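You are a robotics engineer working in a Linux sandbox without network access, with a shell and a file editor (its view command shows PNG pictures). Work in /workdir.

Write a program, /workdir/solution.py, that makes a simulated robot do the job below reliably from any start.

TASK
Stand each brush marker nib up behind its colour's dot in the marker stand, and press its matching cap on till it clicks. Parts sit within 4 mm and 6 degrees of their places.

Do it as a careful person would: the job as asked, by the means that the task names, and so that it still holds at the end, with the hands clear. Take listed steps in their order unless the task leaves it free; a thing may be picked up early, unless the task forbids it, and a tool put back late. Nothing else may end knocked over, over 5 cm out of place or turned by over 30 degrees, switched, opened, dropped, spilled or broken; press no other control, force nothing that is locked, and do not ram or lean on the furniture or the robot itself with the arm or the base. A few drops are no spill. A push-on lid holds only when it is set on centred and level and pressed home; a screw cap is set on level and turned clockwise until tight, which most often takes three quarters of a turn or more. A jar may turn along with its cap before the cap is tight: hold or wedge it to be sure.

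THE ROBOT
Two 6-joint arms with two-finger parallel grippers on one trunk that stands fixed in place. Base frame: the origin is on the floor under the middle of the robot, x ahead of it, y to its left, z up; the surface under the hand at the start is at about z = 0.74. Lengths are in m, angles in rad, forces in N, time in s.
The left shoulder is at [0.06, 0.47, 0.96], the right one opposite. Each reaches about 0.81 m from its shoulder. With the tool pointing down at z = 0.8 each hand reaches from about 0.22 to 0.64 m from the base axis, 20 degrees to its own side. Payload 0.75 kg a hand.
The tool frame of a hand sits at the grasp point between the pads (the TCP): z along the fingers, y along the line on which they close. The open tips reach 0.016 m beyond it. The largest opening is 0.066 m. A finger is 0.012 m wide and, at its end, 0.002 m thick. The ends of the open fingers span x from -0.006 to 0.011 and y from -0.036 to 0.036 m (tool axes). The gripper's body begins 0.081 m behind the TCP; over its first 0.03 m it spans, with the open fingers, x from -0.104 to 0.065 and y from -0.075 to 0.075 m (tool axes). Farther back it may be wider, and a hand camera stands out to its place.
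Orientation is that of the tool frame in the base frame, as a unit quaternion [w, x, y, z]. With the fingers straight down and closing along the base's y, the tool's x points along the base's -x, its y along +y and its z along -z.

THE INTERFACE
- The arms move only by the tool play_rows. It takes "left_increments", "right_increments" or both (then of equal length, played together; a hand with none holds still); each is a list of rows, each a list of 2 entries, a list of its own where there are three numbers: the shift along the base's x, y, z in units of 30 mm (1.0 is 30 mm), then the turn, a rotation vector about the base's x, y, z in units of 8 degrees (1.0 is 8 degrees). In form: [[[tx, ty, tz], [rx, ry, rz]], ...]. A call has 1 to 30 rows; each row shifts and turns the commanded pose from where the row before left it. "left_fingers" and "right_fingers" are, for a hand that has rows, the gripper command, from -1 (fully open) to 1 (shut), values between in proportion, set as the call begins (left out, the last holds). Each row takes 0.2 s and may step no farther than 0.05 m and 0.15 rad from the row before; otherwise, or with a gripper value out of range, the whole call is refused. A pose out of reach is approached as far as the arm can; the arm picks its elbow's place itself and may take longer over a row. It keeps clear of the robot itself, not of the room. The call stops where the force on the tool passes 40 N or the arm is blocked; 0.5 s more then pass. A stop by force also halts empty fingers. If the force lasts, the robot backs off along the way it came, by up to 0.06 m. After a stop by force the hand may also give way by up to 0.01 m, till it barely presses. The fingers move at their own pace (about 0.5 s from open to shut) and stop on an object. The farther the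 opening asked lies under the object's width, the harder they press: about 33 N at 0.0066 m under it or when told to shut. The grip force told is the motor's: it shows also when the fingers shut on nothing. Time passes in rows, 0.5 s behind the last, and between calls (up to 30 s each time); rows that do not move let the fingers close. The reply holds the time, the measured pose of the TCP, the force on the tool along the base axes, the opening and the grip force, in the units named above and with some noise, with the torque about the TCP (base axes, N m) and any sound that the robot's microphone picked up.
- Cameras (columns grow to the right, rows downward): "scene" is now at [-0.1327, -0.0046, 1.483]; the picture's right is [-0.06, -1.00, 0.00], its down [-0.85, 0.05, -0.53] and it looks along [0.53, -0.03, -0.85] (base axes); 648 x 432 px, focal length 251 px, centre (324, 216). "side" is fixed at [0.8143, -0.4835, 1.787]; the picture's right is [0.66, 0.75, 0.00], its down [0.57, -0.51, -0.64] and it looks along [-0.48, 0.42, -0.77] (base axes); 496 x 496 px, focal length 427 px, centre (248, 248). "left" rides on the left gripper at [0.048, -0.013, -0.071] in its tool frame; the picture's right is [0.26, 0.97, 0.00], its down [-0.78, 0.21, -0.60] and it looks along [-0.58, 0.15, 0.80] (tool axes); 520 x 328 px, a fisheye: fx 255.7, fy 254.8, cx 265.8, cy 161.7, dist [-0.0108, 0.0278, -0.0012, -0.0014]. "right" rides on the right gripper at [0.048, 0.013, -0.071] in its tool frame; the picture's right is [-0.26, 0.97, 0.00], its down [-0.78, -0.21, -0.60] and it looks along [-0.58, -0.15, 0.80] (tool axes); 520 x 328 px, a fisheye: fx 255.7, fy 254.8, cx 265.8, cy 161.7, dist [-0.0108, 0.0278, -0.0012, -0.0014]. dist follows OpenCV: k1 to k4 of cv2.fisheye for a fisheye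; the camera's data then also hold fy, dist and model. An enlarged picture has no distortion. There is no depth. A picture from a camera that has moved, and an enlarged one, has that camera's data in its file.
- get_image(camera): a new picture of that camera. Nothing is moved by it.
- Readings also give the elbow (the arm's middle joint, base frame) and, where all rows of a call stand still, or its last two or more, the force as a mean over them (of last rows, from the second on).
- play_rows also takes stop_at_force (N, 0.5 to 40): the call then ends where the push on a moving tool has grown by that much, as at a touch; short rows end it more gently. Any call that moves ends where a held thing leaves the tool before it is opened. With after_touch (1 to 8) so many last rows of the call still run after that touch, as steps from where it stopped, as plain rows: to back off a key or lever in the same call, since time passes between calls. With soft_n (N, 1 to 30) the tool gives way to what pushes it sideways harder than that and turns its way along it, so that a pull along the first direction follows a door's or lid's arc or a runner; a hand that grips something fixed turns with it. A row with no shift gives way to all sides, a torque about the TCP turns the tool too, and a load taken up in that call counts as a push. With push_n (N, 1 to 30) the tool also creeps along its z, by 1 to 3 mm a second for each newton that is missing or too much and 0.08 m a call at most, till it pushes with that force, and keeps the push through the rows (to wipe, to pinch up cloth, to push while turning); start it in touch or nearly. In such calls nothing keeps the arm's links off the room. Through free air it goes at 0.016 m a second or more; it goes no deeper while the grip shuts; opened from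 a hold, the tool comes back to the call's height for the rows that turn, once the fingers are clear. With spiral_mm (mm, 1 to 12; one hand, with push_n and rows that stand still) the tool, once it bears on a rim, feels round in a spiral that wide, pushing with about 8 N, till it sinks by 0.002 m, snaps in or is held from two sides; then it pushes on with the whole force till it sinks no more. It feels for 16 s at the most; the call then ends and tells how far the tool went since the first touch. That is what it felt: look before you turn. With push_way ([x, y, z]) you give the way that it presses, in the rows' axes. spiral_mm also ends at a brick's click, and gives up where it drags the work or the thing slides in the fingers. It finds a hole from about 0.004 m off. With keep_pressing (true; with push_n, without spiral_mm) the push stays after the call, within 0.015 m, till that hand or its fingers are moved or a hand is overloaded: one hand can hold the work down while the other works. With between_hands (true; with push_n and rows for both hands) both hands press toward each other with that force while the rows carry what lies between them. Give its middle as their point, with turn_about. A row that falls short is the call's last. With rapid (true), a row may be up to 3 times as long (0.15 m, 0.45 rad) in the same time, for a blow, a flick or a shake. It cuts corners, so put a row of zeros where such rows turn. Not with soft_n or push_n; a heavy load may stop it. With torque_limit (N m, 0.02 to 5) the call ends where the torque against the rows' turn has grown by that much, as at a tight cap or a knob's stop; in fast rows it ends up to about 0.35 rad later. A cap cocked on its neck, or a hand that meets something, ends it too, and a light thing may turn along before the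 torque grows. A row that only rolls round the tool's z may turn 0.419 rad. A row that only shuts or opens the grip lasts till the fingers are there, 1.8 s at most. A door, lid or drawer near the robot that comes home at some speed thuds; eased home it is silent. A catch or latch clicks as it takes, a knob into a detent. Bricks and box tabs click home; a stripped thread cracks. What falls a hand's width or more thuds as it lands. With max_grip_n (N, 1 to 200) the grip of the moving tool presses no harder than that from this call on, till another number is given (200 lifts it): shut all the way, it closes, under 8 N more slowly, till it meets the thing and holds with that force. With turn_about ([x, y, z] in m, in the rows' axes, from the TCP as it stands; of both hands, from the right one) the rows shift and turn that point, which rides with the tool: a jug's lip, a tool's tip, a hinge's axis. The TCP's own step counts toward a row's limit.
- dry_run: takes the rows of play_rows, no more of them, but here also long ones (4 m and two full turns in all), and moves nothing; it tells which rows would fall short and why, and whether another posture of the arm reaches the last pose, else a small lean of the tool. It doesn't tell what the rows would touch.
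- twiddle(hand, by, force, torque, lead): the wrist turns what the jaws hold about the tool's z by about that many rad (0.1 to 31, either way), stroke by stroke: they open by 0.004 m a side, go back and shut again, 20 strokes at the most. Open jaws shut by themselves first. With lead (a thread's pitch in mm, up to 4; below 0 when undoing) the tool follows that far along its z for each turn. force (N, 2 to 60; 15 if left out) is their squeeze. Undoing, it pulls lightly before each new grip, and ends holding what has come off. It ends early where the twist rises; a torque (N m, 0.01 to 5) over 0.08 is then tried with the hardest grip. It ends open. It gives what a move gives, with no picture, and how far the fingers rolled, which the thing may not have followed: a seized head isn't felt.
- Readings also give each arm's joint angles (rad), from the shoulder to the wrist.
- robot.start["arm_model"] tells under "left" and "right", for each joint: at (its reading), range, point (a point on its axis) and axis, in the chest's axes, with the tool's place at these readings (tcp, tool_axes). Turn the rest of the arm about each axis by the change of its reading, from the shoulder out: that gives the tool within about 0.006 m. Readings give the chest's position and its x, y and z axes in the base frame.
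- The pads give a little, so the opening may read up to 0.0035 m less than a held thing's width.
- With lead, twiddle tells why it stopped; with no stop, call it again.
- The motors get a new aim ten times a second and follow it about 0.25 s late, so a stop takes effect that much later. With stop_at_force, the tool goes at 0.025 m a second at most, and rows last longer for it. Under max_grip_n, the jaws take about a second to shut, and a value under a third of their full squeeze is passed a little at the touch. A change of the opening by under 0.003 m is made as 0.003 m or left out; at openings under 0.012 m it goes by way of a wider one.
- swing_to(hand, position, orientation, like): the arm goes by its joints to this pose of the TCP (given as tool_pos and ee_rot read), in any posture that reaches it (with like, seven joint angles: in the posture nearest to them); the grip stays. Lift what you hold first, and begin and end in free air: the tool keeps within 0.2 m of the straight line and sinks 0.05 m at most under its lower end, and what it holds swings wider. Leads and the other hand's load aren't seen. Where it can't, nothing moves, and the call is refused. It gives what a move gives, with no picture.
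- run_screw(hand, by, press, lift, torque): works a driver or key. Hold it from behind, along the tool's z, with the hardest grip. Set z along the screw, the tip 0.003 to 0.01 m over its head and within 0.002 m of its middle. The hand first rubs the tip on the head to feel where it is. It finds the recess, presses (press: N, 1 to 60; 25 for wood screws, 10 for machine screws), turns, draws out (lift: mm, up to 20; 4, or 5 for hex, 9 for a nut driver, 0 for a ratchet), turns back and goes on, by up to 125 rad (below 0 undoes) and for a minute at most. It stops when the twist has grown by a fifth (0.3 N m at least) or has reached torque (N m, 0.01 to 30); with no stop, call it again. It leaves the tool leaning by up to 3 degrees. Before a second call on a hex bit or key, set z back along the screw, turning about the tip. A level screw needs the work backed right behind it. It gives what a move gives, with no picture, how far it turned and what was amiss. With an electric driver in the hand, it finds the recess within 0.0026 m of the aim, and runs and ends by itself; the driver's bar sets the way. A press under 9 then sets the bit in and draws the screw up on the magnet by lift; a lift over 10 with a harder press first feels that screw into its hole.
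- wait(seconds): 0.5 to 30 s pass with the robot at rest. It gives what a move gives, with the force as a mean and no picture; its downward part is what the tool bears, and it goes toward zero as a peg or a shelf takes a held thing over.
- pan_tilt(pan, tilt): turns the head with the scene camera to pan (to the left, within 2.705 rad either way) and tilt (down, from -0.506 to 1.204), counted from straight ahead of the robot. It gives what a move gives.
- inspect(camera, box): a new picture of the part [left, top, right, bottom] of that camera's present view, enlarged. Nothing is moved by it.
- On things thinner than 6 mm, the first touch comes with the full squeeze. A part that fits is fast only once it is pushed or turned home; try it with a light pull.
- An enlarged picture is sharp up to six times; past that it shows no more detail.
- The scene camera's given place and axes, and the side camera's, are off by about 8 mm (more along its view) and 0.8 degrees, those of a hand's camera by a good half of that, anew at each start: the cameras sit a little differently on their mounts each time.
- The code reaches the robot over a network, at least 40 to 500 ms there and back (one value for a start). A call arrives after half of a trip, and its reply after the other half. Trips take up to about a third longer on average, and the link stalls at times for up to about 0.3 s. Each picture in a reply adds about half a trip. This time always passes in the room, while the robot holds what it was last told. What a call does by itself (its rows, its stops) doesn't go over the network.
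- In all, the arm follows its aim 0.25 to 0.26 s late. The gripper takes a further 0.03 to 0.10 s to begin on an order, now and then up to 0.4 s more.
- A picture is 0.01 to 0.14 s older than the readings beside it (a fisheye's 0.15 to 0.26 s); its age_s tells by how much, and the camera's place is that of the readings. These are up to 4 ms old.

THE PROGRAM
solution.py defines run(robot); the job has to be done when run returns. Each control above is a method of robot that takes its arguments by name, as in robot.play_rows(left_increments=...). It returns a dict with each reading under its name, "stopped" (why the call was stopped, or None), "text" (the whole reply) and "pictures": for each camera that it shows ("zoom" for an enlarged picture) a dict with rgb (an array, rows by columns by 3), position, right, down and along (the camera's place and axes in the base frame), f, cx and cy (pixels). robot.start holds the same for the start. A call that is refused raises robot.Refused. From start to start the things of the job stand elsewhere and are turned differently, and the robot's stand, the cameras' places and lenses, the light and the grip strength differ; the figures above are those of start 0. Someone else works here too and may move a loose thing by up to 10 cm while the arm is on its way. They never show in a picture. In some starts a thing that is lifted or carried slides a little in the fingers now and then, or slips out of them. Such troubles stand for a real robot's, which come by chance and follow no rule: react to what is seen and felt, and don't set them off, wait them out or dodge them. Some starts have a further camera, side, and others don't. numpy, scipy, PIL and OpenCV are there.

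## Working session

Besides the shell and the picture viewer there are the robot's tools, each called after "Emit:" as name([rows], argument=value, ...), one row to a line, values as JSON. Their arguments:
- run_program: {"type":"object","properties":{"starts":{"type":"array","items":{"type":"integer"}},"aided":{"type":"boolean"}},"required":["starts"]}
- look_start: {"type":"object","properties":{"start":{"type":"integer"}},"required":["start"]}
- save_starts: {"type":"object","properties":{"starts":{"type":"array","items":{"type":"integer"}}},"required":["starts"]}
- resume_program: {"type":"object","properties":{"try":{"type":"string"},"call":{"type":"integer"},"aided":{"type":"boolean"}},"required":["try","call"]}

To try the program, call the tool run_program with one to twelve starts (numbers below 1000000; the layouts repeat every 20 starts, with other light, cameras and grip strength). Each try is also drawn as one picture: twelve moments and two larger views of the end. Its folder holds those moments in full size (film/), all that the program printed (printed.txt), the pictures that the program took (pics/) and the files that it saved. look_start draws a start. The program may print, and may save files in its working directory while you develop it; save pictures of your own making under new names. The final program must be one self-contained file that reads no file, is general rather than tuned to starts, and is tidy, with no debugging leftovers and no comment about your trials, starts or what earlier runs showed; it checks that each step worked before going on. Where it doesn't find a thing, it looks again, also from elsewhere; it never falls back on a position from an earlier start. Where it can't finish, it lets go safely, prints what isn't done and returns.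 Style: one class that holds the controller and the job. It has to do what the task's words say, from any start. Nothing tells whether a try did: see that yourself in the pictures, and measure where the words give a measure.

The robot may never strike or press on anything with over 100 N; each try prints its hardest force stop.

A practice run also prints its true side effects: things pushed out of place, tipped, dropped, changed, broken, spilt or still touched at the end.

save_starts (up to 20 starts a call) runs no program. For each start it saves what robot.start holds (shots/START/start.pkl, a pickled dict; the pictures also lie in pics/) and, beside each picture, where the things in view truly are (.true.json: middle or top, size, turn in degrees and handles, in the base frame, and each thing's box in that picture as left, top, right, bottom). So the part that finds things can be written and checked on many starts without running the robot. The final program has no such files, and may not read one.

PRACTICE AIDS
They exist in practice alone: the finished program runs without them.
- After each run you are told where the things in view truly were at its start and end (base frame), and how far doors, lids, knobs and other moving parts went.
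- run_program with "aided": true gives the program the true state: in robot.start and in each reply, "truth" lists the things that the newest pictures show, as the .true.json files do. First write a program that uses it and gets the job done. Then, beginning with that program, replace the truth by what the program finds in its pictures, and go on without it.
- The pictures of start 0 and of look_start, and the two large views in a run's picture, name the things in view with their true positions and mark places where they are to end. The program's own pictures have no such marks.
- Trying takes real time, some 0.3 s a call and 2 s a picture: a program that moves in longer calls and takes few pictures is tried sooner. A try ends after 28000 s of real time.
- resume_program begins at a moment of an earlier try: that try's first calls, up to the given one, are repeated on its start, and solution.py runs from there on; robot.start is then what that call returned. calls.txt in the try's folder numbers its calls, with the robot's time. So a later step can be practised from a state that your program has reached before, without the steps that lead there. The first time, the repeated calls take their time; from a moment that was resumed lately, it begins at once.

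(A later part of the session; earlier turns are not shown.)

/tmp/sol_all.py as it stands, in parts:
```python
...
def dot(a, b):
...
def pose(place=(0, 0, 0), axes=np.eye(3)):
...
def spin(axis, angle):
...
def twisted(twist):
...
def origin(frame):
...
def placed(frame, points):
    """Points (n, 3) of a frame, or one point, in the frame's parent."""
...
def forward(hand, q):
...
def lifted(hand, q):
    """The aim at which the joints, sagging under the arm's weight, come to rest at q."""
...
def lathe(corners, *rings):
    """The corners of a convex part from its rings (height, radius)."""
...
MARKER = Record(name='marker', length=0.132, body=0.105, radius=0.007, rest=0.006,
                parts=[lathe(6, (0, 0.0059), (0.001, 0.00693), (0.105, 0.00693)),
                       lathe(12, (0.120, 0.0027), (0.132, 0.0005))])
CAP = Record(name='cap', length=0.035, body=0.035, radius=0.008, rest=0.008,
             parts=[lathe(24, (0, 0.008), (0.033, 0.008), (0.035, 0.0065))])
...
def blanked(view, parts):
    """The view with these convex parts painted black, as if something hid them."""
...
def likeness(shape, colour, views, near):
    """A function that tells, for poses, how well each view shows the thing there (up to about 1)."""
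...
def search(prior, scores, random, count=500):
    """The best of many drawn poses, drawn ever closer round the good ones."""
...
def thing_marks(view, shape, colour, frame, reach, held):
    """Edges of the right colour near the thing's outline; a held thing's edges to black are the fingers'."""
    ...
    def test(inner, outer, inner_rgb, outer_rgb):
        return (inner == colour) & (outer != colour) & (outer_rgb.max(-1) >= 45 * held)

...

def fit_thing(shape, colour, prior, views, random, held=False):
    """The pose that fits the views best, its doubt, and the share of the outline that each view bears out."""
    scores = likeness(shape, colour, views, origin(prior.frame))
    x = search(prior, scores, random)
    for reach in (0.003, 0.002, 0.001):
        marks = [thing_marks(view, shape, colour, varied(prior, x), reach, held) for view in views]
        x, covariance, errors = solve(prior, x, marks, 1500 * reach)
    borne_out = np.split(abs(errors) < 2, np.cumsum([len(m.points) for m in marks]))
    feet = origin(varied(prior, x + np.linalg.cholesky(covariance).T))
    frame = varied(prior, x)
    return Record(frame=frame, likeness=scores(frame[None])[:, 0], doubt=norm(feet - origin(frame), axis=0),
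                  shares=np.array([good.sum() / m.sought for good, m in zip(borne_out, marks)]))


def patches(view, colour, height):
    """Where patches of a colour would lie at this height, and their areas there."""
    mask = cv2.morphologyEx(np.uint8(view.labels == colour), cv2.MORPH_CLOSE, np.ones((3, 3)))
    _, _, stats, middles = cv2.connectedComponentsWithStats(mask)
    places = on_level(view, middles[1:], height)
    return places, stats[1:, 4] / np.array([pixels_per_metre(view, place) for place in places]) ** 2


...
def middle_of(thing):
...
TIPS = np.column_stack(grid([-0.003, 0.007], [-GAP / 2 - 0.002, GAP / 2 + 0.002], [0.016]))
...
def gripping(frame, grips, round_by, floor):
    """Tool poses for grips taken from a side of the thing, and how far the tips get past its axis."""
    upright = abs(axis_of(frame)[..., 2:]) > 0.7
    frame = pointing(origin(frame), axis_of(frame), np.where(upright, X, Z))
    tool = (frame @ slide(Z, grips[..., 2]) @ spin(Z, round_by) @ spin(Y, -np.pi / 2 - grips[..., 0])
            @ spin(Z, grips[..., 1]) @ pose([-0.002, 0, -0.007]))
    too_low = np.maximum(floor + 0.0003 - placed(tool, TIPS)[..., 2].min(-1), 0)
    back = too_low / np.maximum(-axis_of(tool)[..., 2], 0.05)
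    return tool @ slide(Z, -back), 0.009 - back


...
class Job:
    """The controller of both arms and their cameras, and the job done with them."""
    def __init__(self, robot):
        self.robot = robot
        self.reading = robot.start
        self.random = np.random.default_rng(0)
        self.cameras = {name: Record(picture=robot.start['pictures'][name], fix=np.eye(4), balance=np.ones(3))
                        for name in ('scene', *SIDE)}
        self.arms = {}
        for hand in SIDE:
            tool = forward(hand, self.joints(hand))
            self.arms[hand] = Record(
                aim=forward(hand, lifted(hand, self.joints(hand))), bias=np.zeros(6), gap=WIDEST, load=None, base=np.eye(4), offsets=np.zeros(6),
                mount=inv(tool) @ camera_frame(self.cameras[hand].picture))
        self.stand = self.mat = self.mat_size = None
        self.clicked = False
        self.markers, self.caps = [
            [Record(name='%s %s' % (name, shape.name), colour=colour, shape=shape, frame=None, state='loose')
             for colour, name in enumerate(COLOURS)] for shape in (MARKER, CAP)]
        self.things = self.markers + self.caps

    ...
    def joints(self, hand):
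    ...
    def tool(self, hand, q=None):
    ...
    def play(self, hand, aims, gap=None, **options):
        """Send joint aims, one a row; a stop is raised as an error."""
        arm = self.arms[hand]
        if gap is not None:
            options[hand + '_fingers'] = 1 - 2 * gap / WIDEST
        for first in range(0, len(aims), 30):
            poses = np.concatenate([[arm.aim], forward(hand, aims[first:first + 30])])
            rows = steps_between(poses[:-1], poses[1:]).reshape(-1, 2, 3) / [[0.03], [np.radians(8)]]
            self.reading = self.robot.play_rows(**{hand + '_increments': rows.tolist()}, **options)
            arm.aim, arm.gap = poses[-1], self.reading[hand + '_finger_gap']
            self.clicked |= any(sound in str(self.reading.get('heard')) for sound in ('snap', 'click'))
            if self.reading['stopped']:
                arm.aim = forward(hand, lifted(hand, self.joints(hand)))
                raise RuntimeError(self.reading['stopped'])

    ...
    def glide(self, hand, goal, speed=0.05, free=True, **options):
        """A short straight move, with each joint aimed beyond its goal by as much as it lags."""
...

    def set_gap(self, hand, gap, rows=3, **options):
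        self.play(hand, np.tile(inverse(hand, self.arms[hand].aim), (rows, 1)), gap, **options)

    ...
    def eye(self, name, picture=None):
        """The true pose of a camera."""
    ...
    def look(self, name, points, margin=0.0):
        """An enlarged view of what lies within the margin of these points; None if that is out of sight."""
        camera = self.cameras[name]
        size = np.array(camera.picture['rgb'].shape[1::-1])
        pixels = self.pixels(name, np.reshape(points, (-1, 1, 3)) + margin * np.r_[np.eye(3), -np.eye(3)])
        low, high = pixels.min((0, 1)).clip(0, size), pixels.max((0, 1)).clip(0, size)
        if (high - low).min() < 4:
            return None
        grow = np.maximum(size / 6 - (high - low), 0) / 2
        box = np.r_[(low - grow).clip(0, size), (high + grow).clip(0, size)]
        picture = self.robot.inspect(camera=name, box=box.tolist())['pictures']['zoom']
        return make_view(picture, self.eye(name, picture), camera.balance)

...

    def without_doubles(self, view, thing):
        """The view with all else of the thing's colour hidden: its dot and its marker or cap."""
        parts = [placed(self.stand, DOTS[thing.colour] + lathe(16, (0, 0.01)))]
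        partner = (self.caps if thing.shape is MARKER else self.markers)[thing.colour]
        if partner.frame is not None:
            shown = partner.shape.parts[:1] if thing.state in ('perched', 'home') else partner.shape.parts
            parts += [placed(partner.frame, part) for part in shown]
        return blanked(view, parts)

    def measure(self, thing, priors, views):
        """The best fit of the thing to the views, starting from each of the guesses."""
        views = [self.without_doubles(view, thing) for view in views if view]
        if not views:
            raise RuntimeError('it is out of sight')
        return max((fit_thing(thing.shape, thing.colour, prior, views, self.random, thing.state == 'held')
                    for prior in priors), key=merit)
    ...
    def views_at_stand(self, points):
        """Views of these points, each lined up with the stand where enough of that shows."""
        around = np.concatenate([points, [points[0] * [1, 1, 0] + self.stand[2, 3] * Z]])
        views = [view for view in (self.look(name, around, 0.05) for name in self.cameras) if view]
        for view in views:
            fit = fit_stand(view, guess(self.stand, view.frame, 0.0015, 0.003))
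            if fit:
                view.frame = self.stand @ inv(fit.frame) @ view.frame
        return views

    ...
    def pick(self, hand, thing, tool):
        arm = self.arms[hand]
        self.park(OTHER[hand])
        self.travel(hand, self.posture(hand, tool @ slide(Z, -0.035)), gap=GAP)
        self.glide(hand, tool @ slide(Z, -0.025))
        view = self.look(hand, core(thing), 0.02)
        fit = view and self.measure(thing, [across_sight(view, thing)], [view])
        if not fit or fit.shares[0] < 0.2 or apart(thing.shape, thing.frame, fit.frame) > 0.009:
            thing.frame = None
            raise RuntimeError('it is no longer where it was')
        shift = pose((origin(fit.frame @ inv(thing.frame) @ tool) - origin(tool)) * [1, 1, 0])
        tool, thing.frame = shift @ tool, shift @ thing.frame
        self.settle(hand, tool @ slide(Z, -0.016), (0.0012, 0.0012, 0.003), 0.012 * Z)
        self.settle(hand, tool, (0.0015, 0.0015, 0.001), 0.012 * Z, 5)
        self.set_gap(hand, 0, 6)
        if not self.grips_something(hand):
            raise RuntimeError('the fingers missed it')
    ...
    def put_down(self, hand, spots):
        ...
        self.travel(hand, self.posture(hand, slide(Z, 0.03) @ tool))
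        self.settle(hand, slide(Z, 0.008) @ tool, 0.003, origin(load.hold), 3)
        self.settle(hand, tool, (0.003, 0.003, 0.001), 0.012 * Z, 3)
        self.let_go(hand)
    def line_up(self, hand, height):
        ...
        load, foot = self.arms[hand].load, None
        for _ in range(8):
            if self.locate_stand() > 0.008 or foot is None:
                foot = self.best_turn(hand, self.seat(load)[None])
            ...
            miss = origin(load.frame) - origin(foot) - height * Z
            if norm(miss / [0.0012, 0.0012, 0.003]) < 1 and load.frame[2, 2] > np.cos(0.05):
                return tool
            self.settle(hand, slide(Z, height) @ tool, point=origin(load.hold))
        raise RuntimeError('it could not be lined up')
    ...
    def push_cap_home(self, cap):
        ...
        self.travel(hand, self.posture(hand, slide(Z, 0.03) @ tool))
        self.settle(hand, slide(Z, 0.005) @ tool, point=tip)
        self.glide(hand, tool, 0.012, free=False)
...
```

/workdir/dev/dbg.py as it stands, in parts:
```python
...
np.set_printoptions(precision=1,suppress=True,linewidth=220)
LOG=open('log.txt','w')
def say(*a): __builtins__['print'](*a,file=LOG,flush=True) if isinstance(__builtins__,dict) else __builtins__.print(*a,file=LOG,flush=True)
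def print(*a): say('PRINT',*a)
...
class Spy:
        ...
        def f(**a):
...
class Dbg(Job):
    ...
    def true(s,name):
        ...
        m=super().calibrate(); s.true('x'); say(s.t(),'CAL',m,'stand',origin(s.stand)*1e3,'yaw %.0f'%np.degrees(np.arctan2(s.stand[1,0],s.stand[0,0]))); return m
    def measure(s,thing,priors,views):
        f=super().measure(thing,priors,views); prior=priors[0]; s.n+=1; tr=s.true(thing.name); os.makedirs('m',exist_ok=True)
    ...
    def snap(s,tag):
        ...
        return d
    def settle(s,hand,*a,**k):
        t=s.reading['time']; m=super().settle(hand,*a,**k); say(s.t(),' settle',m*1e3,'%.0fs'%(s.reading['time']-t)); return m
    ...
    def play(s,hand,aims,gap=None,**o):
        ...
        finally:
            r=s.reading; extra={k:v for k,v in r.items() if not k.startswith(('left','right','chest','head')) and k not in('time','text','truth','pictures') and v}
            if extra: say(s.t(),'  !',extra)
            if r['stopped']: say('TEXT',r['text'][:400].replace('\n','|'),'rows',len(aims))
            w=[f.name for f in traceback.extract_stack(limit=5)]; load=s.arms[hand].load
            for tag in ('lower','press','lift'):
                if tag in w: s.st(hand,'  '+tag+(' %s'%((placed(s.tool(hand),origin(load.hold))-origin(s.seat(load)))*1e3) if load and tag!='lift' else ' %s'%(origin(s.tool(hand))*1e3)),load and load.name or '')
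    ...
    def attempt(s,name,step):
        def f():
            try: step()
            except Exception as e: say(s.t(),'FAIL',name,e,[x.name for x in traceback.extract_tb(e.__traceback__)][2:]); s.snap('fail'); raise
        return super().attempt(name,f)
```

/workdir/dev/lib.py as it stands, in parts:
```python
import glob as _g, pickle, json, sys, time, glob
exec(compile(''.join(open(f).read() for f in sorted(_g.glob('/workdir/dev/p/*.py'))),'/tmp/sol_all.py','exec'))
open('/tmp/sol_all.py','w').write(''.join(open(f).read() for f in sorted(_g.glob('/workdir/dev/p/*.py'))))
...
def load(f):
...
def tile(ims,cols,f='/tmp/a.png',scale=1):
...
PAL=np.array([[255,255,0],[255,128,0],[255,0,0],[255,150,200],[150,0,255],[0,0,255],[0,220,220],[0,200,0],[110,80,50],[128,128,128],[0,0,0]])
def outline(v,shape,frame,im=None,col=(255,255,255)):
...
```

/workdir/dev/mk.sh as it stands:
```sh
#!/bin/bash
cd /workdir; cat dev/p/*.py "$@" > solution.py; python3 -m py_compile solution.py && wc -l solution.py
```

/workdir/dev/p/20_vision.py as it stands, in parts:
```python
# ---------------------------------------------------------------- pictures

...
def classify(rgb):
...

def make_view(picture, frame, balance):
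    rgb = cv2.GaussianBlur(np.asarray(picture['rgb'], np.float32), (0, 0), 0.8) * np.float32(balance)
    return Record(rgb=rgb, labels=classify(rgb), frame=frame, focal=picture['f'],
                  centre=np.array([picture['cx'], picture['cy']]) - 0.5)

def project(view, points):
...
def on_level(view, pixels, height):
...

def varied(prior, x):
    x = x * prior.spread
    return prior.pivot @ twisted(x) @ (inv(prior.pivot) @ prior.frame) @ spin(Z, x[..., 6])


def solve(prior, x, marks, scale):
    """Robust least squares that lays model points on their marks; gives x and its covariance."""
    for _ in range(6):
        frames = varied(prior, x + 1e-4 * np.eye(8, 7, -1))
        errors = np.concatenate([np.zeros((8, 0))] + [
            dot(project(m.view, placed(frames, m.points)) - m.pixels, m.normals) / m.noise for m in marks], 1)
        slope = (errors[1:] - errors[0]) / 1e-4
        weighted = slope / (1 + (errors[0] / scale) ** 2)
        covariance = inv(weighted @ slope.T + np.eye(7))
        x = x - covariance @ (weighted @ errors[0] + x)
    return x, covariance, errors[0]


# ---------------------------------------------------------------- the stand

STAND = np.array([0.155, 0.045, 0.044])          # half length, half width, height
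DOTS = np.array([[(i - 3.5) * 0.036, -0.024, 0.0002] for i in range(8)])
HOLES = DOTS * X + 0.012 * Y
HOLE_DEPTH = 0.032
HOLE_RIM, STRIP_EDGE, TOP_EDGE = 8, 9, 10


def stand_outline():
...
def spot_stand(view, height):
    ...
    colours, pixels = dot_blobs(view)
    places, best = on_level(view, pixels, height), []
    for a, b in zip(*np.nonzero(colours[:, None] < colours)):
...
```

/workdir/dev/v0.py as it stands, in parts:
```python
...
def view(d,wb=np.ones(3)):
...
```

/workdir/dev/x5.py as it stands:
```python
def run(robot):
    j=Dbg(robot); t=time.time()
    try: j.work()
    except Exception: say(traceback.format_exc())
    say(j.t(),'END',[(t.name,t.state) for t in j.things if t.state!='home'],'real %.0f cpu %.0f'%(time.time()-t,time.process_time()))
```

Emit:
run_program(starts=[0], aided=true)

```text
start 0: the program ran to its end; ended at 1061 s after 1365 calls; force stops 17, the hardest at 57 N; side effects: none; picture: runs/011_start0/film.png
truly, at the start (base frame, m): marker stand middle [0.467, -0.017, 0.77], turned -89.0 degrees; yellow brush marker middle [0.542, 0.256, 0.754], turned 112.0 degrees; orange brush marker middle [0.502, -0.296, 0.754], turned 69.0 degrees; red brush marker middle [0.434, 0.253, 0.754], turned 113.0 degrees; pink brush marker middle [0.39, -0.298, 0.754], turned 71.0 degrees; purple brush marker middle [0.562, -0.286, 0.754], turned 66.0 degrees; blue brush marker middle [0.384, 0.26, 0.754], turned 117.0 degrees; teal brush marker middle [0.45, -0.289, 0.754], turned 67.0 degrees; green brush marker middle [0.492, 0.262, 0.754], turned 115.0 degrees; yellow marker cap middle [0.322, -0.249, 0.756], turned -71.0 degrees; orange marker cap middle [0.318, 0.169, 0.765], turned 91.0 degrees; red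 marker cap middle [0.33, -0.366, 0.765], turned 91.0 degrees; pink marker cap middle [0.315, 0.273, 0.765], turned 91.0 degrees; purple marker cap middle [0.314, 0.325, 0.765], turned 91.0 degrees; blue marker cap middle [0.329, -0.314, 0.765], turned 91.0 degrees; teal marker cap middle [0.317, 0.221, 0.765], turned 91.0 degrees
truly, at the end (base frame, m): marker stand middle [0.468, -0.017, 0.77], turned -89.0 degrees; yellow brush marker middle [0.477, 0.109, 0.826], turned -91.0 degrees; orange brush marker middle [0.488, -0.279, 0.754], turned -73.0 degrees; red brush marker middle [0.428, 0.254, 0.754], turned 179.0 degrees; pink brush marker middle [0.391, -0.298, 0.754], turned 3.0 degrees; purple brush marker middle [0.562, -0.286, 0.754], turned 67.0 degrees; blue brush marker middle [0.385, 0.26, 0.754], turned 115.0 degrees; teal brush marker middle [0.451, -0.289, 0.754], turned 68.0 degrees; green brush marker middle [0.493, 0.263, 0.754], turned 114.0 degrees; yellow marker cap middle [0.356, -0.248, 0.755], turned 8.0 degrees; orange marker cap middle [0.319, 0.17, 0.765], turned 91.0 degrees; red marker cap middle [0.331, -0.366, 0.765], turned 91.0 degrees; pink marker cap middle [0.316, 0.274, 0.765], turned 91.0 degrees; purple marker cap middle [0.315, 0.326, 0.765], turned 91.0 degrees; blue marker cap middle [0.329, -0.314, 0.765], turned 91.0 degrees; teal marker cap middle [0.317, 0.222, 0.765], turned 91.0 degrees
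```

```bash
cd /workdir && head -150 runs/011_start0/log.txt | cut -c1-260; tail -3 runs/011_start0/log.txt
```

```text
125/60 CAL 1.3437015738079898 stand [472.6 -14.  792.5] yaw -89
125/60 ADV yellow marker loose
125/64  m1 examine yellow marker tilt 90.0 like [81] sh [89] err [ 0.8  0.3 -0.2] 90
125/64  m2 right_way_round yellow marker d [-0.  0.  0.] turn 0.0 tilt 90.0 like [80] sh [89] err [ 0.8  0.3 -0.2] 90
    evidence 3.2
125/64 PLAN yellow marker left lean 0 cam below s 92 cost 0.7 at [54.9 27.3 75.4]  cpu 0.1
136/67  m3 pick yellow marker d [ 0.1 -0.3 -0. ] turn 0.2 tilt 90.0 like [41] sh [63] err [ 0.9  0.7 -0.2] 90
137/68  settle [ 0.4 -0.2  0.1] 1s
139/69  settle [-0.3  0.  -0.5] 2s
143/71   lift [547.  232.1 795.8] F [0.1, -0.5, -3.2] gap 0.013 33.4 true [547.6 259.  786.5] 90 in hand [26.9 -0.1  9.4]
149/78  m4 check_hold yellow marker d [-0.8  0.1 -0. ] turn 1.3 tilt 1.2 like [61 44 81] sh [70 34 76] err [ 0.7  0.1 -1.1] 1
153/81  settle [ 0.   0.5 -0.3] 4s
153/85  m5 check_hold yellow marker d [ 0.4  0.2 -0.2] turn 0.1 tilt 0.1 like [60 41 68] sh [67 39 68] err [ 0.7  0.9 -1. ] 0
156/86   lower [ 0.9  0.6 27.9] F [-3.3, 1.3, 3.0] gap 0.013 32.8 true [481.6 112.  854.5] 0 in hand [26.8 -0.6 10.8]
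157/87   lower [ 1.3  0.1 19.9] F [-4.2, 1.8, 2.3] gap 0.013 33.4 true [481.6 112.  845.5] 0 in hand [27.8 -1.  10.5]
159/88   lower [ 1.9  0.  10.8] F [-3.2, 2.7, 1.7] gap 0.013 32.7 true [482.6 112.  836.5] 0 in hand [27.6 -0.4 10.4]
160/89   lower [1.5 0.2 5.1] F [-3.1, 1.2, 2.2] gap 0.013 32.9 true [481.6 112.  830.5] 0 in hand [28.  -0.9 10.5]
169/96  m6 check_seat yellow marker d [ 0.2 -0.1 -0.9] turn 0.4 tilt 0.4 like [38 51 49] sh [59 63 54] err [-0.2 -0.1 -1.7] 0
169/96   -> yellow marker home
169/96 ADV orange marker loose
169/100  m7 examine orange marker tilt 90.0 like [80] sh [88] err [ 2.5 -0.1 -1. ] 90
169/100  m8 right_way_round orange marker d [-0.   0.1  0. ] turn 0.0 tilt 90.0 like [81] sh [86] err [ 2.5 -0.2 -1. ] 90
    evidence 2.2
169/100 PLAN orange marker right lean 20 cam below s 92 cost 0.9 at [ 51.1 -30.7  75.4]  cpu 0.1
177/103  m9 pick orange marker d [-1.2 -0.4 -0. ] turn 0.0 tilt 90.0 like [51] sh [60] err [ 1.3  0.3 -1.3] 90
179/104  settle [-0.6  0.3 -1.7] 1s
180/105  settle [0.7 0.  0.3] 2s
184/107   lift [ 508.4 -260.8  795.7] F [0.9, 0.9, -2.8] gap 0.013 33.3 true [ 508.6 -293.   786.5] 90 in hand [27.2  1.3 19.6]
191/114  m10 check_hold orange marker d [-1.3 -0.9 -1.8] turn 1.2 tilt 1.4 like [55 73 38] sh [53 69 24] err [-0.1 -0.1 -1.7] 0
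196/117  settle [ 0.  -0.1 -0.9] 4s
196/121  m11 check_hold orange marker d [3.4 0.2 0.3] turn 1.2 tilt 1.2 like [61 64 27] sh [54 50  8] err [ 0.9  0.3 -1.9] 1
207/130  settle [-0.4 -0.6  0.3] 11s
207/134  m12 check_hold orange marker d [-1.7 -0.6 -1.4] turn 0.8 tilt 0.9 like [57 79 34] sh [53 70 18] err [-0.1  0.6 -2.8] 0
211/137  settle [-0.7  0.3  0.2] 4s
211/141  m13 check_hold orange marker d [-0.1  0.   1.4] turn 0.2 tilt 0.4 like [57 67 32] sh [53 55  5] err [-0.2  0.7 -2.2] 1
214/143  settle [0.4 0.4 0.6] 3s
214/147  m14 check_hold orange marker d [-2.5 -0.1 -1.1] turn 1.5 tilt 1.3 like [47 59 40] sh [43 25 40] err [-1.2  1.  -2.5] 1
221/153  settle [-0.8  0.3 -0.3] 7s
221/157  m15 check_hold orange marker d [5.7 0.6 1.5] turn 2.7 tilt 2.4 like [59 56 20] sh [58 52  2] err [ 1.9  0.  -2. ] 3
230/163  settle [-0.5  0.3 -0.2] 8s
230/167  m16 check_hold orange marker d [-1.5 -0.7 -1.2] turn 0.7 tilt 0.4 like [58 82 21] sh [50 71  2] err [ 1.2  0.1 -2.8] 0
237/173  settle [-0.1  0.5  0.8] 7s
237/173 FAIL orange marker it could not be lined up ['advance', 'advance', 'stand_marker', 'line_up']
PRINT orange marker: it could not be lined up
240/175   lift [481.4  64.8 924.9] F [0.0, 0.6, -3.0] gap 0.013 32.6 true [485.6  74.  893.5] 1 in hand [26.2 -1.3 20. ]
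247/178  settle [-0.4 -0.   0.3] 3s
249/179  settle [ 0.1 -0.2  0.8] 1s
259/186  m17 check_seat orange marker d [ 0.2 -0.8 -0.4] turn 0.2 tilt 0.2 like [0 0 0] sh [3 0 1] err [133.1 215.8  42. ] 90
259/186 ADV orange marker loose
259/190  m18 examine orange marker tilt 90.0 like [75] sh [90] err [ 2.4 -0.6 -2.8] 90
259/190  m19 right_way_round orange marker d [ 0. -0. -0.] turn 0.0 tilt 90.0 like [75] sh [90] err [ 2.4 -0.6 -2.8] 90
    evidence 2.8
259/190 PLAN orange marker right lean 20 cam below s 92 cost 0.9 at [ 36.  -15.2  75.2]  cpu 0.1
268/193  m20 pick orange marker d [-2.  -1.3 -0. ] turn 0.1 tilt 90.0 like [50] sh [60] err [ 0.5  0.6 -3.5] 90
269/194  settle [ 0.1 -0.3 -1. ] 1s
275/199  settle [0.  1.2 1.5] 6s
280/201   lift [ 335.6 -109.6  799.4] F [1.0, 1.4, -2.5] gap 0.013 33.4 true [ 353.6 -138.   790.5] 90 in hand [28.6  0.8 19.9]
286/208  m21 check_hold orange marker d [-3.2 -3.2 -2.1] turn 2.7 tilt 2.5 like [42 55 44] sh [37 28 40] err [-0.5  1.5 -2.5] 0
292/212  settle [-0.8  0.  -0.5] 6s
292/216  m22 check_hold orange marker d [-1.8 -0.4 -1.5] turn 1.1 tilt 1.4 like [46 49 41] sh [47 27 27] err [-1.9  0.7 -3.2] 3
298/221  settle [ 0.2 -0.3 -0. ] 6s
298/225  m23 check_hold orange marker d [-2.7 -1.   0.1] turn 2.3 tilt 2.0 like [42 32 44] sh [52 28 13] err [-2.6 -0.1 -4.3] 3
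309/234  settle [ 0.1 -0.8 -1.3] 11s
309/238  m24 check_hold orange marker d [-2.9  0.4  1.5] turn 1.3 tilt 1.3 like [45 22 47] sh [50 25 12] err [-3.5 -1.  -3.3] 6
314/241  settle [-0.5 -0.3 -0.2] 5s
314/245  m25 check_hold orange marker d [-2.6 -0.6 -3.7] turn 2.1 tilt 2.0 like [47 34 46] sh [51 15  8] err [-3.9 -0.7 -5.7] 7
321/250  settle [0.1 0.6 1.4] 7s
321/254  m26 check_hold orange marker d [9.3 0.5 1.5] turn 5.3 tilt 5.1 like [33 24 34] sh [47 11 25] err [-0.3 -0.2 -5.3] 9
325/257  settle [ 0.1 -0.3 -0.7] 4s
325/261  m27 check_hold orange marker d [-2.2  0.4  0.6] turn 1.4 tilt 1.4 like [43 34 40] sh [47 32 16] err [-1.2  0.  -5.2] 4
328/262  settle [-0.  -0.3  0. ] 2s
328/262 FAIL orange marker it could not be lined up ['advance', 'advance', 'stand_marker', 'line_up']
PRINT orange marker: it could not be lined up
331/264   lift [481.6  67.  923.5] F [0.3, 0.6, -2.4] gap 0.013 32.7 true [487.6  76.  891.5] 4 in hand [27.2 -1.2 19.9]
341/267  settle [-0.8  1.1 -1.7] 2s
344/270  settle [1.4 0.7 2.8] 3s
354/277  m28 check_seat orange marker d [ 0.3 -0.8  0.1] turn 1.1 tilt 1.1 like [0 0 0] sh [3 2 0] err [-21.7 348.5  40.7] 90
354/277 ADV orange marker loose
354/281  m29 examine orange marker tilt 90.0 like [90] sh [92] err [ 5.5 -2.2 -4.5] 90
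354/281  m30 right_way_round orange marker d [-0.  0. -0.] turn 0.0 tilt 90.0 like [90] sh [92] err [ 5.5 -2.2 -4.5] 90
    evidence 1.8
354/281 PLAN orange marker right lean 20 cam below s 92 cost 0.9 at [ 51.  -26.2  75. ]  cpu 0.1
364/284  m31 pick orange marker d [-5.4 -1.  -0. ] turn 0.0 tilt 90.0 like [33] sh [58] err [ 0.3 -1.6 -3.4] 90
368/287  settle [ 0.7  0.2 -0.4] 4s
374/292  settle [3.4 0.3 5.1] 7s
375/293   ! {'stopped': 'stopped in row 1 (right hand): the force on the tool passed its limit at 54 N (the readings are from after the stop); the commanded pose is now the measured one', 'stops so far': '1, the hardest at 54 N', 'stopped in row 1 (right hand)
TEXT time: 375.2|left_tool_pos: [0.3296, 0.5409, 0.9987]|left_ee_rot: [0.216, 0.601, 0.751, -0.169]|left_force: [-1.1, 0.1, 0.1]|left_mean force: [-0.21, -0.12, -0.32]|left_moment: [0.01, 0.0, 0.07]|left_finger_gap: 0.066|left_finger_force: 0.0|left_joint angl
375/293 FAIL orange marker stopped in row 1 (right hand): the force on the tool passed its limit at 54 N (the readings are from after the stop); the commanded pose is now the measured one ['advance', 'advance', 'pick', 'set_gap', 'play', 'play']
PRINT orange marker: stopped in row 1 (right hand): the force on the tool passed its limit at 54 N (the readings are from after the stop); the commanded pose is now the measured one
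377/294   ! {'stops so far': '1, the hardest at 54 N'}
380/295   ! {'stops so far': '1, the hardest at 54 N'}
386/296   ! {'stops so far': '1, the hardest at 54 N'}
387/297   ! {'stops so far': '1, the hardest at 54 N'}
387/297 ADV orange marker loose
387/301  m32 examine orange marker tilt 90.0 like [91] sh [92] err [ 5.3 -2.6 -4.7] 90
387/301  m33 right_way_round orange marker d [ 0. -0.  0.] turn 0.0 tilt 90.0 like [91] sh [92] err [ 5.3 -2.6 -4.7] 90
    evidence 2.0
387/301 PLAN orange marker right lean 20 cam below s 92 cost 1.0 at [ 49.9 -26.5  75. ]  cpu 0.1
394/302   ! {'stops so far': '1, the hardest at 54 N'}
396/303   ! {'stops so far': '1, the hardest at 54 N'}
396/304  m34 pick orange marker d [2.6 0.2 0. ] turn 10.8 tilt 88.3 like [42] sh [13] err [ 5.4 -2.3 -4.6] 90
396/304 FAIL orange marker it is no longer where it was ['advance', 'advance', 'pick']
PRINT orange marker: it is no longer where it was
398/305   ! {'stops so far': '1, the hardest at 54 N'}
404/306   ! {'stops so far': '1, the hardest at 54 N'}
406/307   ! {'stops so far': '1, the hardest at 54 N'}
406/307 ADV orange marker loose
406/311  m35 examine orange marker tilt 90.0 like [92] sh [92] err [ 5.5 -2.7 -4.9] 90
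406/311  m36 right_way_round orange marker d [ 0. -0.  0.] turn 0.0 tilt 90.0 like [91] sh [92] err [ 5.5 -2.7 -4.9] 90
    evidence 2.1
406/311 PLAN orange marker right lean 20 cam below s 92 cost 1.0 at [ 49.9 -26.5  75. ]  cpu 0.1
413/312   ! {'stops so far': '1, the hardest at 54 N'}
415/313   ! {'stops so far': '1, the hardest at 54 N'}
415/314  m37 pick orange marker d [ 2.3 -0.1  0. ] turn 10.8 tilt 88.3 like [42] sh [12] err [ 5.3 -2.1 -4.7] 90
415/314 FAIL orange marker it is no longer where it was ['advance', 'advance', 'pick']
PRINT orange marker: it is no longer where it was
417/315   ! {'stops so far': '1, the hardest at 54 N'}
423/316   ! {'stops so far': '1, the hardest at 54 N'}
425/317   ! {'stops so far': '1, the hardest at 54 N'}
425/317 ADV orange marker loose
425/321  m38 examine orange marker tilt 90.0 like [92] sh [92] err [ 5.7 -2.8 -5.1] 90
425/321  m39 right_way_round orange marker d [-0. -0.  0.] turn 0.0 tilt 90.0 like [91] sh [92] err [ 5.7 -2.8 -5.1] 90
    evidence 2.0
425/321 PLAN orange marker right lean 20 cam below s 92 cost 1.0 at [ 49.9 -26.5  74.9]  cpu 0.1
432/322   ! {'stops so far': '1, the hardest at 54 N'}
434/323   ! {'stops so far': '1, the hardest at 54 N'}
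434/324  m40 pick orange marker d [2.5 0.  0. ] turn 11.2 tilt 88.4 like [41] sh [14] err [ 5.6 -2.2 -4.9] 90
434/324 FAIL orange marker it is no longer where it was ['advance', 'advance', 'pick']
PRINT orange marker: it is no longer where it was
436/325   ! {'stops so far': '1, the hardest at 54 N'}
442/326   ! {'stops so far': '1, the hardest at 54 N'}
444/327   ! {'stops so far': '1, the hardest at 54 N'}
444/327 ADV red marker loose
444/331  m41 examine red marker tilt 90.0 like [87] sh [90] err [ 3.6  2.7 -5.3] 90
444/331  m42 right_way_round red marker d [-0. -0.  0.] turn 0.0 tilt 90.0 like [87] sh [90] err [ 3.6  2.7 -5.3] 90
    evidence 3.0
444/331 PLAN red marker left lean 20 cam above s 92 cost 0.7 at [44.3 27.2 74.9]  cpu 0.1
452/333   ! {'stops so far': '1, the hardest at 54 N'}
454/334   ! {'stops so far': '1, the hardest at 54 N'}
454/335  m43 pick red marker d [-4.2 -0.   0. ] turn 0.5 tilt 89.9 like [59] sh [67] err [-0.7  2.5 -5.1] 90
455/336   ! {'stops so far': '1, the hardest at 54 N'}
455/336  settle [-0.3  0.3 -1.7] 1s
457/337   ! {'stops so far': '1, the hardest at 54 N'}
458/338   ! {'stops so far': '1, the hardest at 54 N'}
459/339   ! {'stops so far': '1, the hardest at 54 N'}
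460/340   ! {'stopped': 'stopped in row 3 (left hand): the force on the tool passed its limit at 43 N (the readings are from after the stop); the commanded pose is now the measured one', 'stops so far': '2, the hardest at 54 N', 'stopped in row 3 (left hand)':
TEXT time: 460.2|left_tool_pos: [0.4366, 0.2252, 0.7681]|left_ee_rot: [0.137, -0.652, 0.733, 0.136]|left_force: [-0.9, -2.1, 4.5]|left_moment: [-0.06, 0.19, -0.03]|left_finger_gap: 0.0257|left_finger_force: 0.9|left_joint angles: [0.71, 0.77, 0.0, 1.449, -0.33
460/340 FAIL red marker stopped in row 3 (left hand): the force on the tool passed its limit at 43 N (the readings are from after the stop); the commanded pose is now the measured one ['advance', 'advance', 'pick', 'settle', 'settle', 'glide', 'follow', 'play'
PRINT red marker: stopped in row 3 (left hand): the force on the tool passed its limit at 43 N (the readings are from after the stop); the commanded pose is now the measured one
462/341   ! {'stops so far': '2, the hardest at 54 N'}
910/1365 FAIL green marker the stand is not to be seen ['advance', 'advance', 'take_stock', 'locate_stand', 'locate_stand']
PRINT green marker: the stand is not to be seen
910/1365 END [('orange marker', 'loose'), ('red marker', 'loose'), ('pink marker', 'loose'), ('purple marker', 'loose'), ('blue marker', 'loose'), ('teal marker', 'loose'), ('green marker', 'loose'), ('yellow cap', 'loose'), ('orange cap', 'loose'), ('red cap', 'loose'), ('pink cap', 'loose'), ('purple cap', 'loose'), ('blue cap', 'loose'), ('teal cap', 'loose'), ('green cap', 'loose')] real 1388 cpu 82
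```

```bash
cd /workdir && cat >> dev/lib.py <<'E'
def unj(v):
    rgb=np.float32(cv2.imdecode(v.jpg,1)); return Record(rgb=rgb,labels=classify(rgb),frame=v.frame,focal=v.focal,centre=v.centre)
def getm(run,n):
    m=pickle.load(open(glob.glob(f'/workdir/runs/{run}*/m/%03d.pkl'%n)[0],'rb')); m.views=[unj(v) for v in m.views]; m.shape=MARKER if m.name.endswith('marker') else CAP; return m
def showm(run,ns,labels=False,size=300,cols=None,pad=.6):
    ims=[]
    for n in ns:
        m=getm(run,n)
        for v in m.views:
            px=project(v,placed(m.fit.frame,np.concatenate(m.shape.parts))).clip(0,np.array(v.labels.shape[::-1])); c=(px.min(0)+px.max(0))/2; r=max((px.max(0)-px.min(0)).max()*pad+12,30); k=size/2/r
            A=np.array([[k,0,size/2-k*c[0]],[0,k,size/2-k*c[1]]]); w=Record(**{**vars(v),'focal':v.focal*k,'centre':(v.centre-c)*k+size/2})
            for src in [v.rgb]+[np.float32(PAL[v.labels])]*labels:
                im=outline(w,m.shape,m.fit.frame,np.uint8(cv2.warpAffine(src,A,(size,size)).clip(0,255))); cv2.putText(im,str(n),(2,14),0,.5,(255,255,255)); ims.append(im)
    tile(ims,cols or 1200//size)
def getjob(f):
    j=Job.__new__(Job); vars(j).update(pickle.load(open(f,'rb')))
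    for t in j.things: t.shape=MARKER if t.name.endswith('marker') else CAP
    return j
E
grep -c . runs/011_start0/log.txt; grep TRAVEL runs/011_start0/log.txt | head; python3 - <<'E'
import sys; sys.path.insert(0,'/workdir/dev')
from lib import *
showm('011',[10,15],True,330,6)
E
```

```text
891
```

View /tmp/a.png

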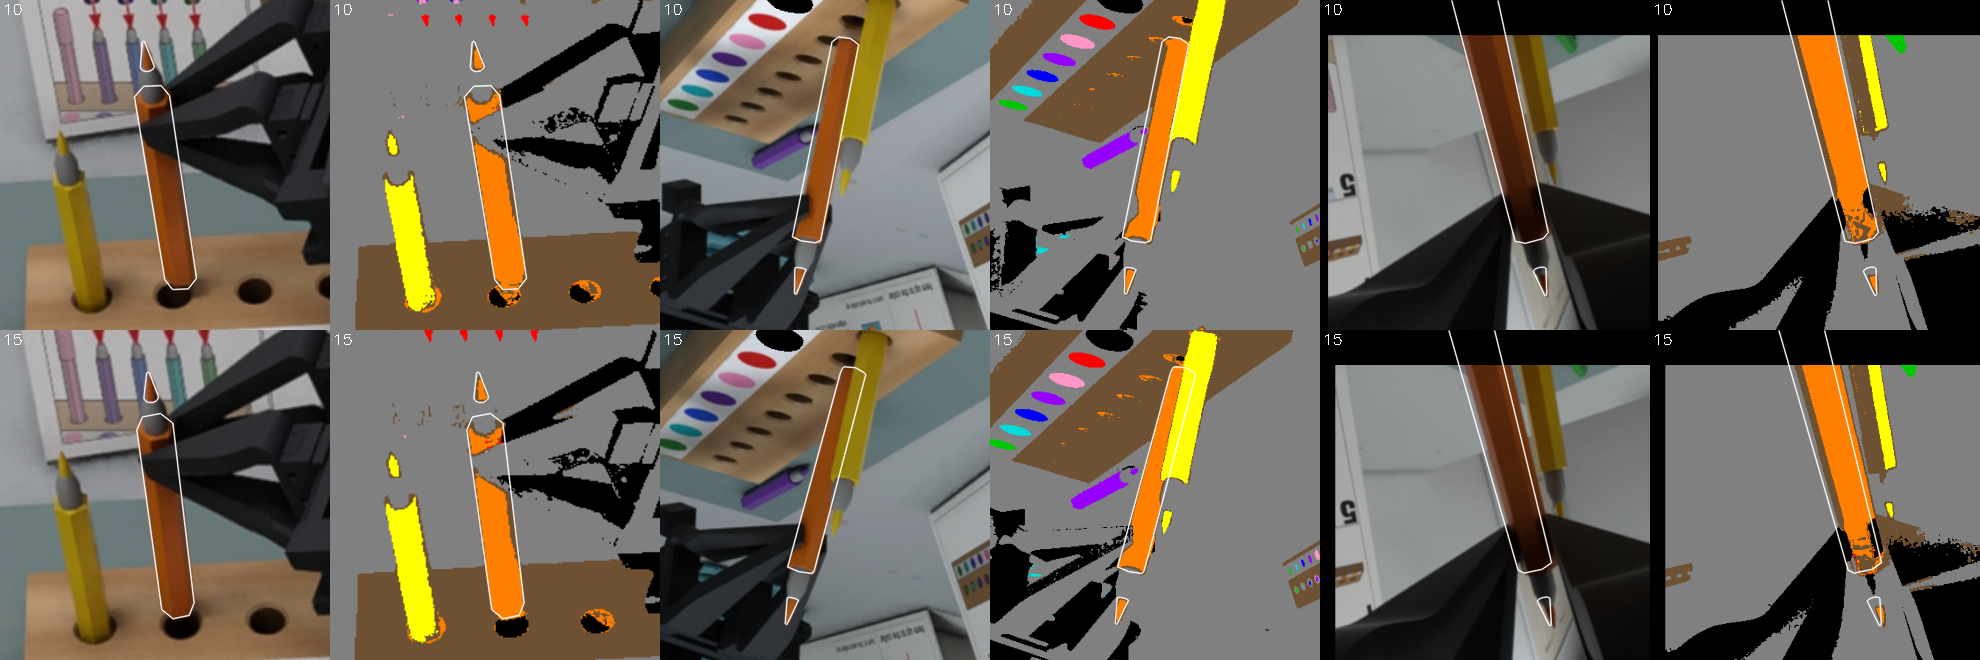

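```bash
cd /workdir && cat > dev/ed.py <<'E'
import glob
def sub(a,b,files=None):
    hits=[f for f in (files or sorted(glob.glob('/workdir/dev/p/*.py'))) if a in open(f).read()]
    assert len(hits)==1 and open(hits[0]).read().count(a)==1,(a,hits)
    s=open(hits[0]).read(); open(hits[0],'w').write(s.replace(a,b))
def cut(a,z,b):
    """replace from a up to (not including) z"""
    hits=[f for f in sorted(glob.glob('/workdir/dev/p/*.py')) if a in open(f).read()]
    assert len(hits)==1,(a,hits)
    s=open(hits[0]).read(); assert s.count(a)==1; i=s.index(a); k=s.index(z,i+1) if z else len(s); open(hits[0],'w').write(s[:i]+b+s[k:])
E
python3 - <<'E'
import sys; sys.path.insert(0,'/workdir/dev')
from ed import *
sub("places, best = on_level(view, pixels, height), []","places, best = on_level(view, pixels, height + DOTS[0, 2]), []")
sub("""def make_view(picture, frame, balance):
    rgb = cv2.GaussianBlur(np.asarray(picture['rgb'], np.float32), (0, 0), 0.8) * np.float32(balance)
    return Record(rgb=rgb, labels=classify(rgb), frame=frame, focal=picture['f'],
""",'''def make_view(picture, frame, slack):
    """A picture with its camera's pose; what it shows may be displaced by about the slack."""
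    rgb = cv2.GaussianBlur(np.asarray(picture['rgb'], np.float32), (0, 0), 0.8)
    return Record(rgb=rgb, labels=classify(rgb), frame=frame, slack=slack, focal=picture['f'],
''')
sub(", fix=np.eye(4), balance=np.ones(3))",", fix=np.eye(4))")
sub("camera.balance)","0.0008 if name == 'scene' else 0.0015)")
cut("def varied(prior, x):","# ------",'''def varied(prior, x):
    x = x[..., :7] * prior.spread
    return prior.pivot @ twisted(x) @ (inv(prior.pivot) @ prior.frame) @ spin(Z, x[..., 6])


def as_seen(prior, x, views):
    """The varied pose as each view has it: beyond its first seven numbers, x holds a shift for each."""
    frame = varied(prior, x)
    if x.shape[-1] == 7:
        return [frame] * len(views)
    return [pose(x[..., 7 + 3 * i:10 + 3 * i] * view.slack) @ frame for i, view in enumerate(views)]


def solve(prior, x, marks, scale):
    """Robust least squares that lays model points on their marks; gives x, its covariance and the errors."""
    for _ in range(6):
        frames = as_seen(prior, x + 1e-4 * np.eye(len(x) + 1, len(x), -1), [m.view for m in marks])
        errors = np.concatenate([dot(project(m.view, placed(frame, m.points)) - m.pixels, m.normals) / m.noise
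                                 for frame, m in zip(frames, marks)], 1)
        slope = (errors[1:] - errors[0]) / 1e-4
        weighted = slope / (1 + (errors[0] / scale) ** 2)
        covariance = inv(weighted @ slope.T + np.eye(len(x)))
        x = x - covariance @ (weighted @ errors[0] + x)
    return x, covariance, errors[0]


''')
cut("def fit_thing(","def patches(",'''def fit_thing(shape, colour, prior, views, random, held=False):
    """The pose that fits the views best, and the share of the outline that each view bears out."""
    scores = likeness(shape, colour, views, origin(prior.frame))
    x = np.r_[search(prior, scores, random), np.zeros(3 * len(views) * (len(views) > 1))]
    for reach in (0.003, 0.002, 0.001):
        marks = [thing_marks(view, shape, colour, frame, reach, held) for view, frame in zip(views, as_seen(prior, x, views))]
        x, _, errors = solve(prior, x, marks, 1500 * reach)
    borne_out = np.split(abs(errors) < 2, np.cumsum([len(m.points) for m in marks]))
    return Record(frame=varied(prior, x), likeness=scores(np.array(as_seen(prior, x, views))).diagonal(),
                  shares=np.array([good.sum() / m.sought for good, m in zip(borne_out, marks)]))


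''')
sub("(outer_rgb.max(-1) >= 45 * held)","(outer_rgb.max(-1) >= (45 if held else 12))")
sub("""                arm.aim = forward(hand, lifted(hand, self.joints(hand)))
                raise""","""                arm.aim = forward(hand, self.joints(hand))
                raise""")
cut("    def settle(","    def set_gap(",'''    def settle(self, hand, goal, point, tolerance, free=True):
        """Glide until a point that rides with the tool is where the goal has it; gives the miss."""
        for attempt in range(8 if free else 3):
            self.glide(hand, goal, 0.04 if free else 0.018, free)
            miss = placed(self.tool(hand), point) - placed(goal, point)
            if norm(miss / tolerance) < 1 + 0.1 * attempt:
                break
        return miss

''')
sub("""(0.0012, 0.0012, 0.003), 0.012 * Z)
        self.settle(hand, tool, (0.0015, 0.0015, 0.001), 0.012 * Z, 5)""","""TIPS.mean(0), 0.0015)
        self.settle(hand, tool, TIPS.mean(0), (0.002, 0.002, 0.0012), free=False)""")
sub("""tool, 0.003, origin(load.hold), 3)
        self.settle(hand, tool, (0.003, 0.003, 0.001), 0.012 * Z, 3)""","""tool, TIPS.mean(0), 0.003)
        self.settle(hand, tool, TIPS.mean(0), (0.004, 0.004, 0.0012), free=False)""")
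sub("tool, point=origin(load.hold))","tool, origin(load.hold), (0.0008, 0.0008, 0.0015))")
sub("tool, point=tip)","tool, tip, (0.0008, 0.0008, 0.0015))")
sub("floor + 0.0003 - placed","floor + 0.0008 - placed")
sub("norm(miss / [0.0012, 0.0012, 0.003]) < 1","norm(miss / [0.0015, 0.0015, 0.004]) < 0.8 + 0.1 * attempt")
sub("""        for _ in range(8):
            if self.locate""","""        for attempt in range(9):
            if self.locate""")
cut("    def without_doubles(","    def measure(",'''    def without_doubles(self, view, thing):
        """The view with all else of the thing's colour blanked, and what stands in front of the thing."""
        parts = [placed(self.stand, DOTS[thing.colour] + lathe(16, (0, 0.01)))]
        for other in self.things:
            if other is thing or other.frame is None:
                continue
            if other.colour == thing.colour:
                shown = other.shape.parts[:1] if thing.state in ('perched', 'home') else other.shape.parts
                parts += [placed(other.frame, part) for part in shown]
            elif other.state == 'home' and thing.frame is not None and (
                    (middle_of(other) - middle_of(thing))[:2] @ (origin(view.frame) - middle_of(thing))[:2] > 0):
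                parts.append(placed(other.frame, other.shape.parts[0]))
        return blanked(view, parts)

''')
sub("k not in('time','text','truth','pictures') and v}","k not in('time','text','truth','pictures','stops so far') and not k.startswith('stopped in') and v}",['/workdir/dev/dbg.py'])
sub("""            if r['stopped']: say('TEXT',r['text'][:400].replace('\\n','|'),'rows',len(aims))\n""","",['/workdir/dev/dbg.py'])
sub("s.snap('fail'); raise","s.snap('fail'); s.fails=getattr(s,'fails',0)+1; assert s.fails<MAXFAIL; raise",['/workdir/dev/dbg.py'])
sub("LOG=open","MAXFAIL=7\nLOG=open",['/workdir/dev/dbg.py'])
sub("frame=v.frame,focal","frame=v.frame,slack=v.slack,focal",['/workdir/dev/dbg.py'])
sub("labels=classify(rgb),frame=v.frame,focal","labels=classify(rgb),slack=getattr(v,'slack',.001),frame=v.frame,focal",['/workdir/dev/lib.py'])
sub("""                view.frame = self.stand @ inv(fit.frame) @ view.frame
""","""                view.frame, view.slack = self.stand @ inv(fit.frame) @ view.frame, 0.0005
""")
E
python3 - <<'E'
import sys; sys.path.insert(0,'/workdir/dev')
from lib import *
np.set_printoptions(precision=1)
for n in [4,5,*range(10,17),*range(21,28)]:
    m=getm('011',n)
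    for v,s in zip(m.views,(.0005,.0005,.0015)): v.slack=s
    t=time.time(); f=max((fit_thing(m.shape,m.colour,p,m.views,np.random.default_rng(0),True) for p in m.priors),key=merit)
    print(n,f.likeness*100,f.shares*100,(placed(f.frame,.066*Z)-m.true.c)*1e3,'%.1f'%np.degrees(np.arccos(f.frame[2,2])),m.true.tilt,'%.2f'%(time.time()-t))
E
dev/mk.sh dev/dbg.py dev/x5.py
```

```text
4 [61.7 41.8 83.8] [71.3 41.5 69.9] [ 1.   0.3 -1.6] 1.0 1 0.09
5 [60.6 39.5 70.8] [64.3 41.5 67.1] [ 1.   1.1 -1.4] 0.3 0 0.10
10 [52.8 79.9 42.8] [58.3 69.7 44.4] [ 0.9  0.6 -1.7] 1.1 0 0.10
11 [59.8 65.2 39. ] [55.9 48.6 43.8] [ 0.9  1.1 -1.5] 0.9 1 0.09
12 [59.1 84.5 38.3] [54.2 76.1 31.2] [ 0.8  1.2 -2.6] 0.9 0 0.09
13 [57.5 67.4 39.8] [55.9 45.1 39.2] [ 0.3  0.9 -2.1] 0.2 1 0.09
14 [58.4 63.2 40. ] [57.3 54.2 39.6] [ 1.3  1.  -1.7] 0.9 1 0.09
15 [58.5 57.8 35.3] [58.7 50.  42.4] [ 1.8  0.7 -1.9] 2.2 3 0.10
16 [59.1 85.2 41.3] [53.1 77.5 41.7] [ 1.7  1.  -3.1] 0.4 0 0.09
21 [50.5 65.9 50.8] [60.4 59.9 43.1] [ 2.3  1.5 -2.8] 0.2 0 0.09
22 [58.3 60.4 47.2] [57.3 51.4 43.8] [ 2.   1.7 -2.5] 2.4 3 0.09
23 [55.7 45.6 38.8] [57.3 50.  41. ] [ 2.4  1.5 -3.5] 3.1 3 0.09
24 [44.8 29.3 43.6] [51.  25.4 14.6] [-3.2 -0.8 -4.4] 1.2 6 0.10
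25 [46.6 39.9 39.7] [54.2 19.   7.6] [-2.9 -0.3 -5.6] 2.7 7 0.08
26 [50.8 42.8 33.1] [55.6 37.3 38.2] [ 3.3  0.9 -5.3] 8.2 9 0.10
27 [56.4 42.6 37.7] [50.  14.8 32.9] [ 2.3  1.1 -5.3] 1.9 4 0.10
1408 solution.py
```

Emit:
run_program(starts=[0], aided=true)

```text
start 0: the program ran to its end; ended at 1180 s after 830 calls; force stops 0; side effects: none; picture: runs/012_start0/film.png
truly, at the start (base frame, m): marker stand middle [0.467, -0.017, 0.77], turned -89.0 degrees; yellow brush marker middle [0.542, 0.256, 0.754], turned 112.0 degrees; orange brush marker middle [0.502, -0.296, 0.754], turned 69.0 degrees; red brush marker middle [0.434, 0.253, 0.754], turned 113.0 degrees; pink brush marker middle [0.39, -0.298, 0.754], turned 71.0 degrees; purple brush marker middle [0.562, -0.286, 0.754], turned 66.0 degrees; blue brush marker middle [0.384, 0.26, 0.754], turned 117.0 degrees; teal brush marker middle [0.45, -0.289, 0.754], turned 67.0 degrees; green brush marker middle [0.492, 0.262, 0.754], turned 115.0 degrees; yellow marker cap middle [0.322, -0.249, 0.756], turned -71.0 degrees; orange marker cap middle [0.318, 0.169, 0.765], turned 91.0 degrees; red marker cap middle [0.33, -0.366, 0.765], turned 91.0 degrees; pink marker cap middle [0.315, 0.273, 0.765], turned 91.0 degrees; purple marker cap middle [0.314, 0.325, 0.765], turned 91.0 degrees; blue marker cap middle [0.329, -0.314, 0.765], turned 91.0 degrees; teal marker cap middle [0.317, 0.221, 0.765], turned 91.0 degrees
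truly, at the end (base frame, m): marker stand middle [0.467, -0.017, 0.77], turned -89.0 degrees; yellow brush marker middle [0.477, 0.109, 0.826], turned -92.0 degrees; orange brush marker middle [0.477, 0.073, 0.826], turned -108.0 degrees; red brush marker middle [0.478, 0.038, 0.826], turned 2.0 degrees; pink brush marker middle [0.479, 0.001, 0.826], turned -104.0 degrees; purple brush marker middle [0.48, -0.034, 0.826], turned -167.0 degrees; blue brush marker middle [0.481, -0.071, 0.826], turned -10.0 degrees; teal brush marker middle [0.482, -0.107, 0.826], turned -96.0 degrees; green brush marker middle [0.483, -0.143, 0.826], turned 89.0 degrees; yellow marker cap middle [0.477, 0.109, 0.883], turned 174.0 degrees; orange marker cap middle [0.477, 0.073, 0.883], turned -64.0 degrees; red marker cap middle [0.478, 0.038, 0.883], turned 49.0 degrees; pink marker cap middle [0.479, 0.001, 0.883], turned -178.0 degrees; purple marker cap middle [0.48, -0.034, 0.883], turned -49.0 degrees; blue marker cap middle [0.481, -0.071, 0.883], turned 22.0 degrees; teal marker cap middle [0.482, -0.107, 0.883], turned -19.0 degrees
```

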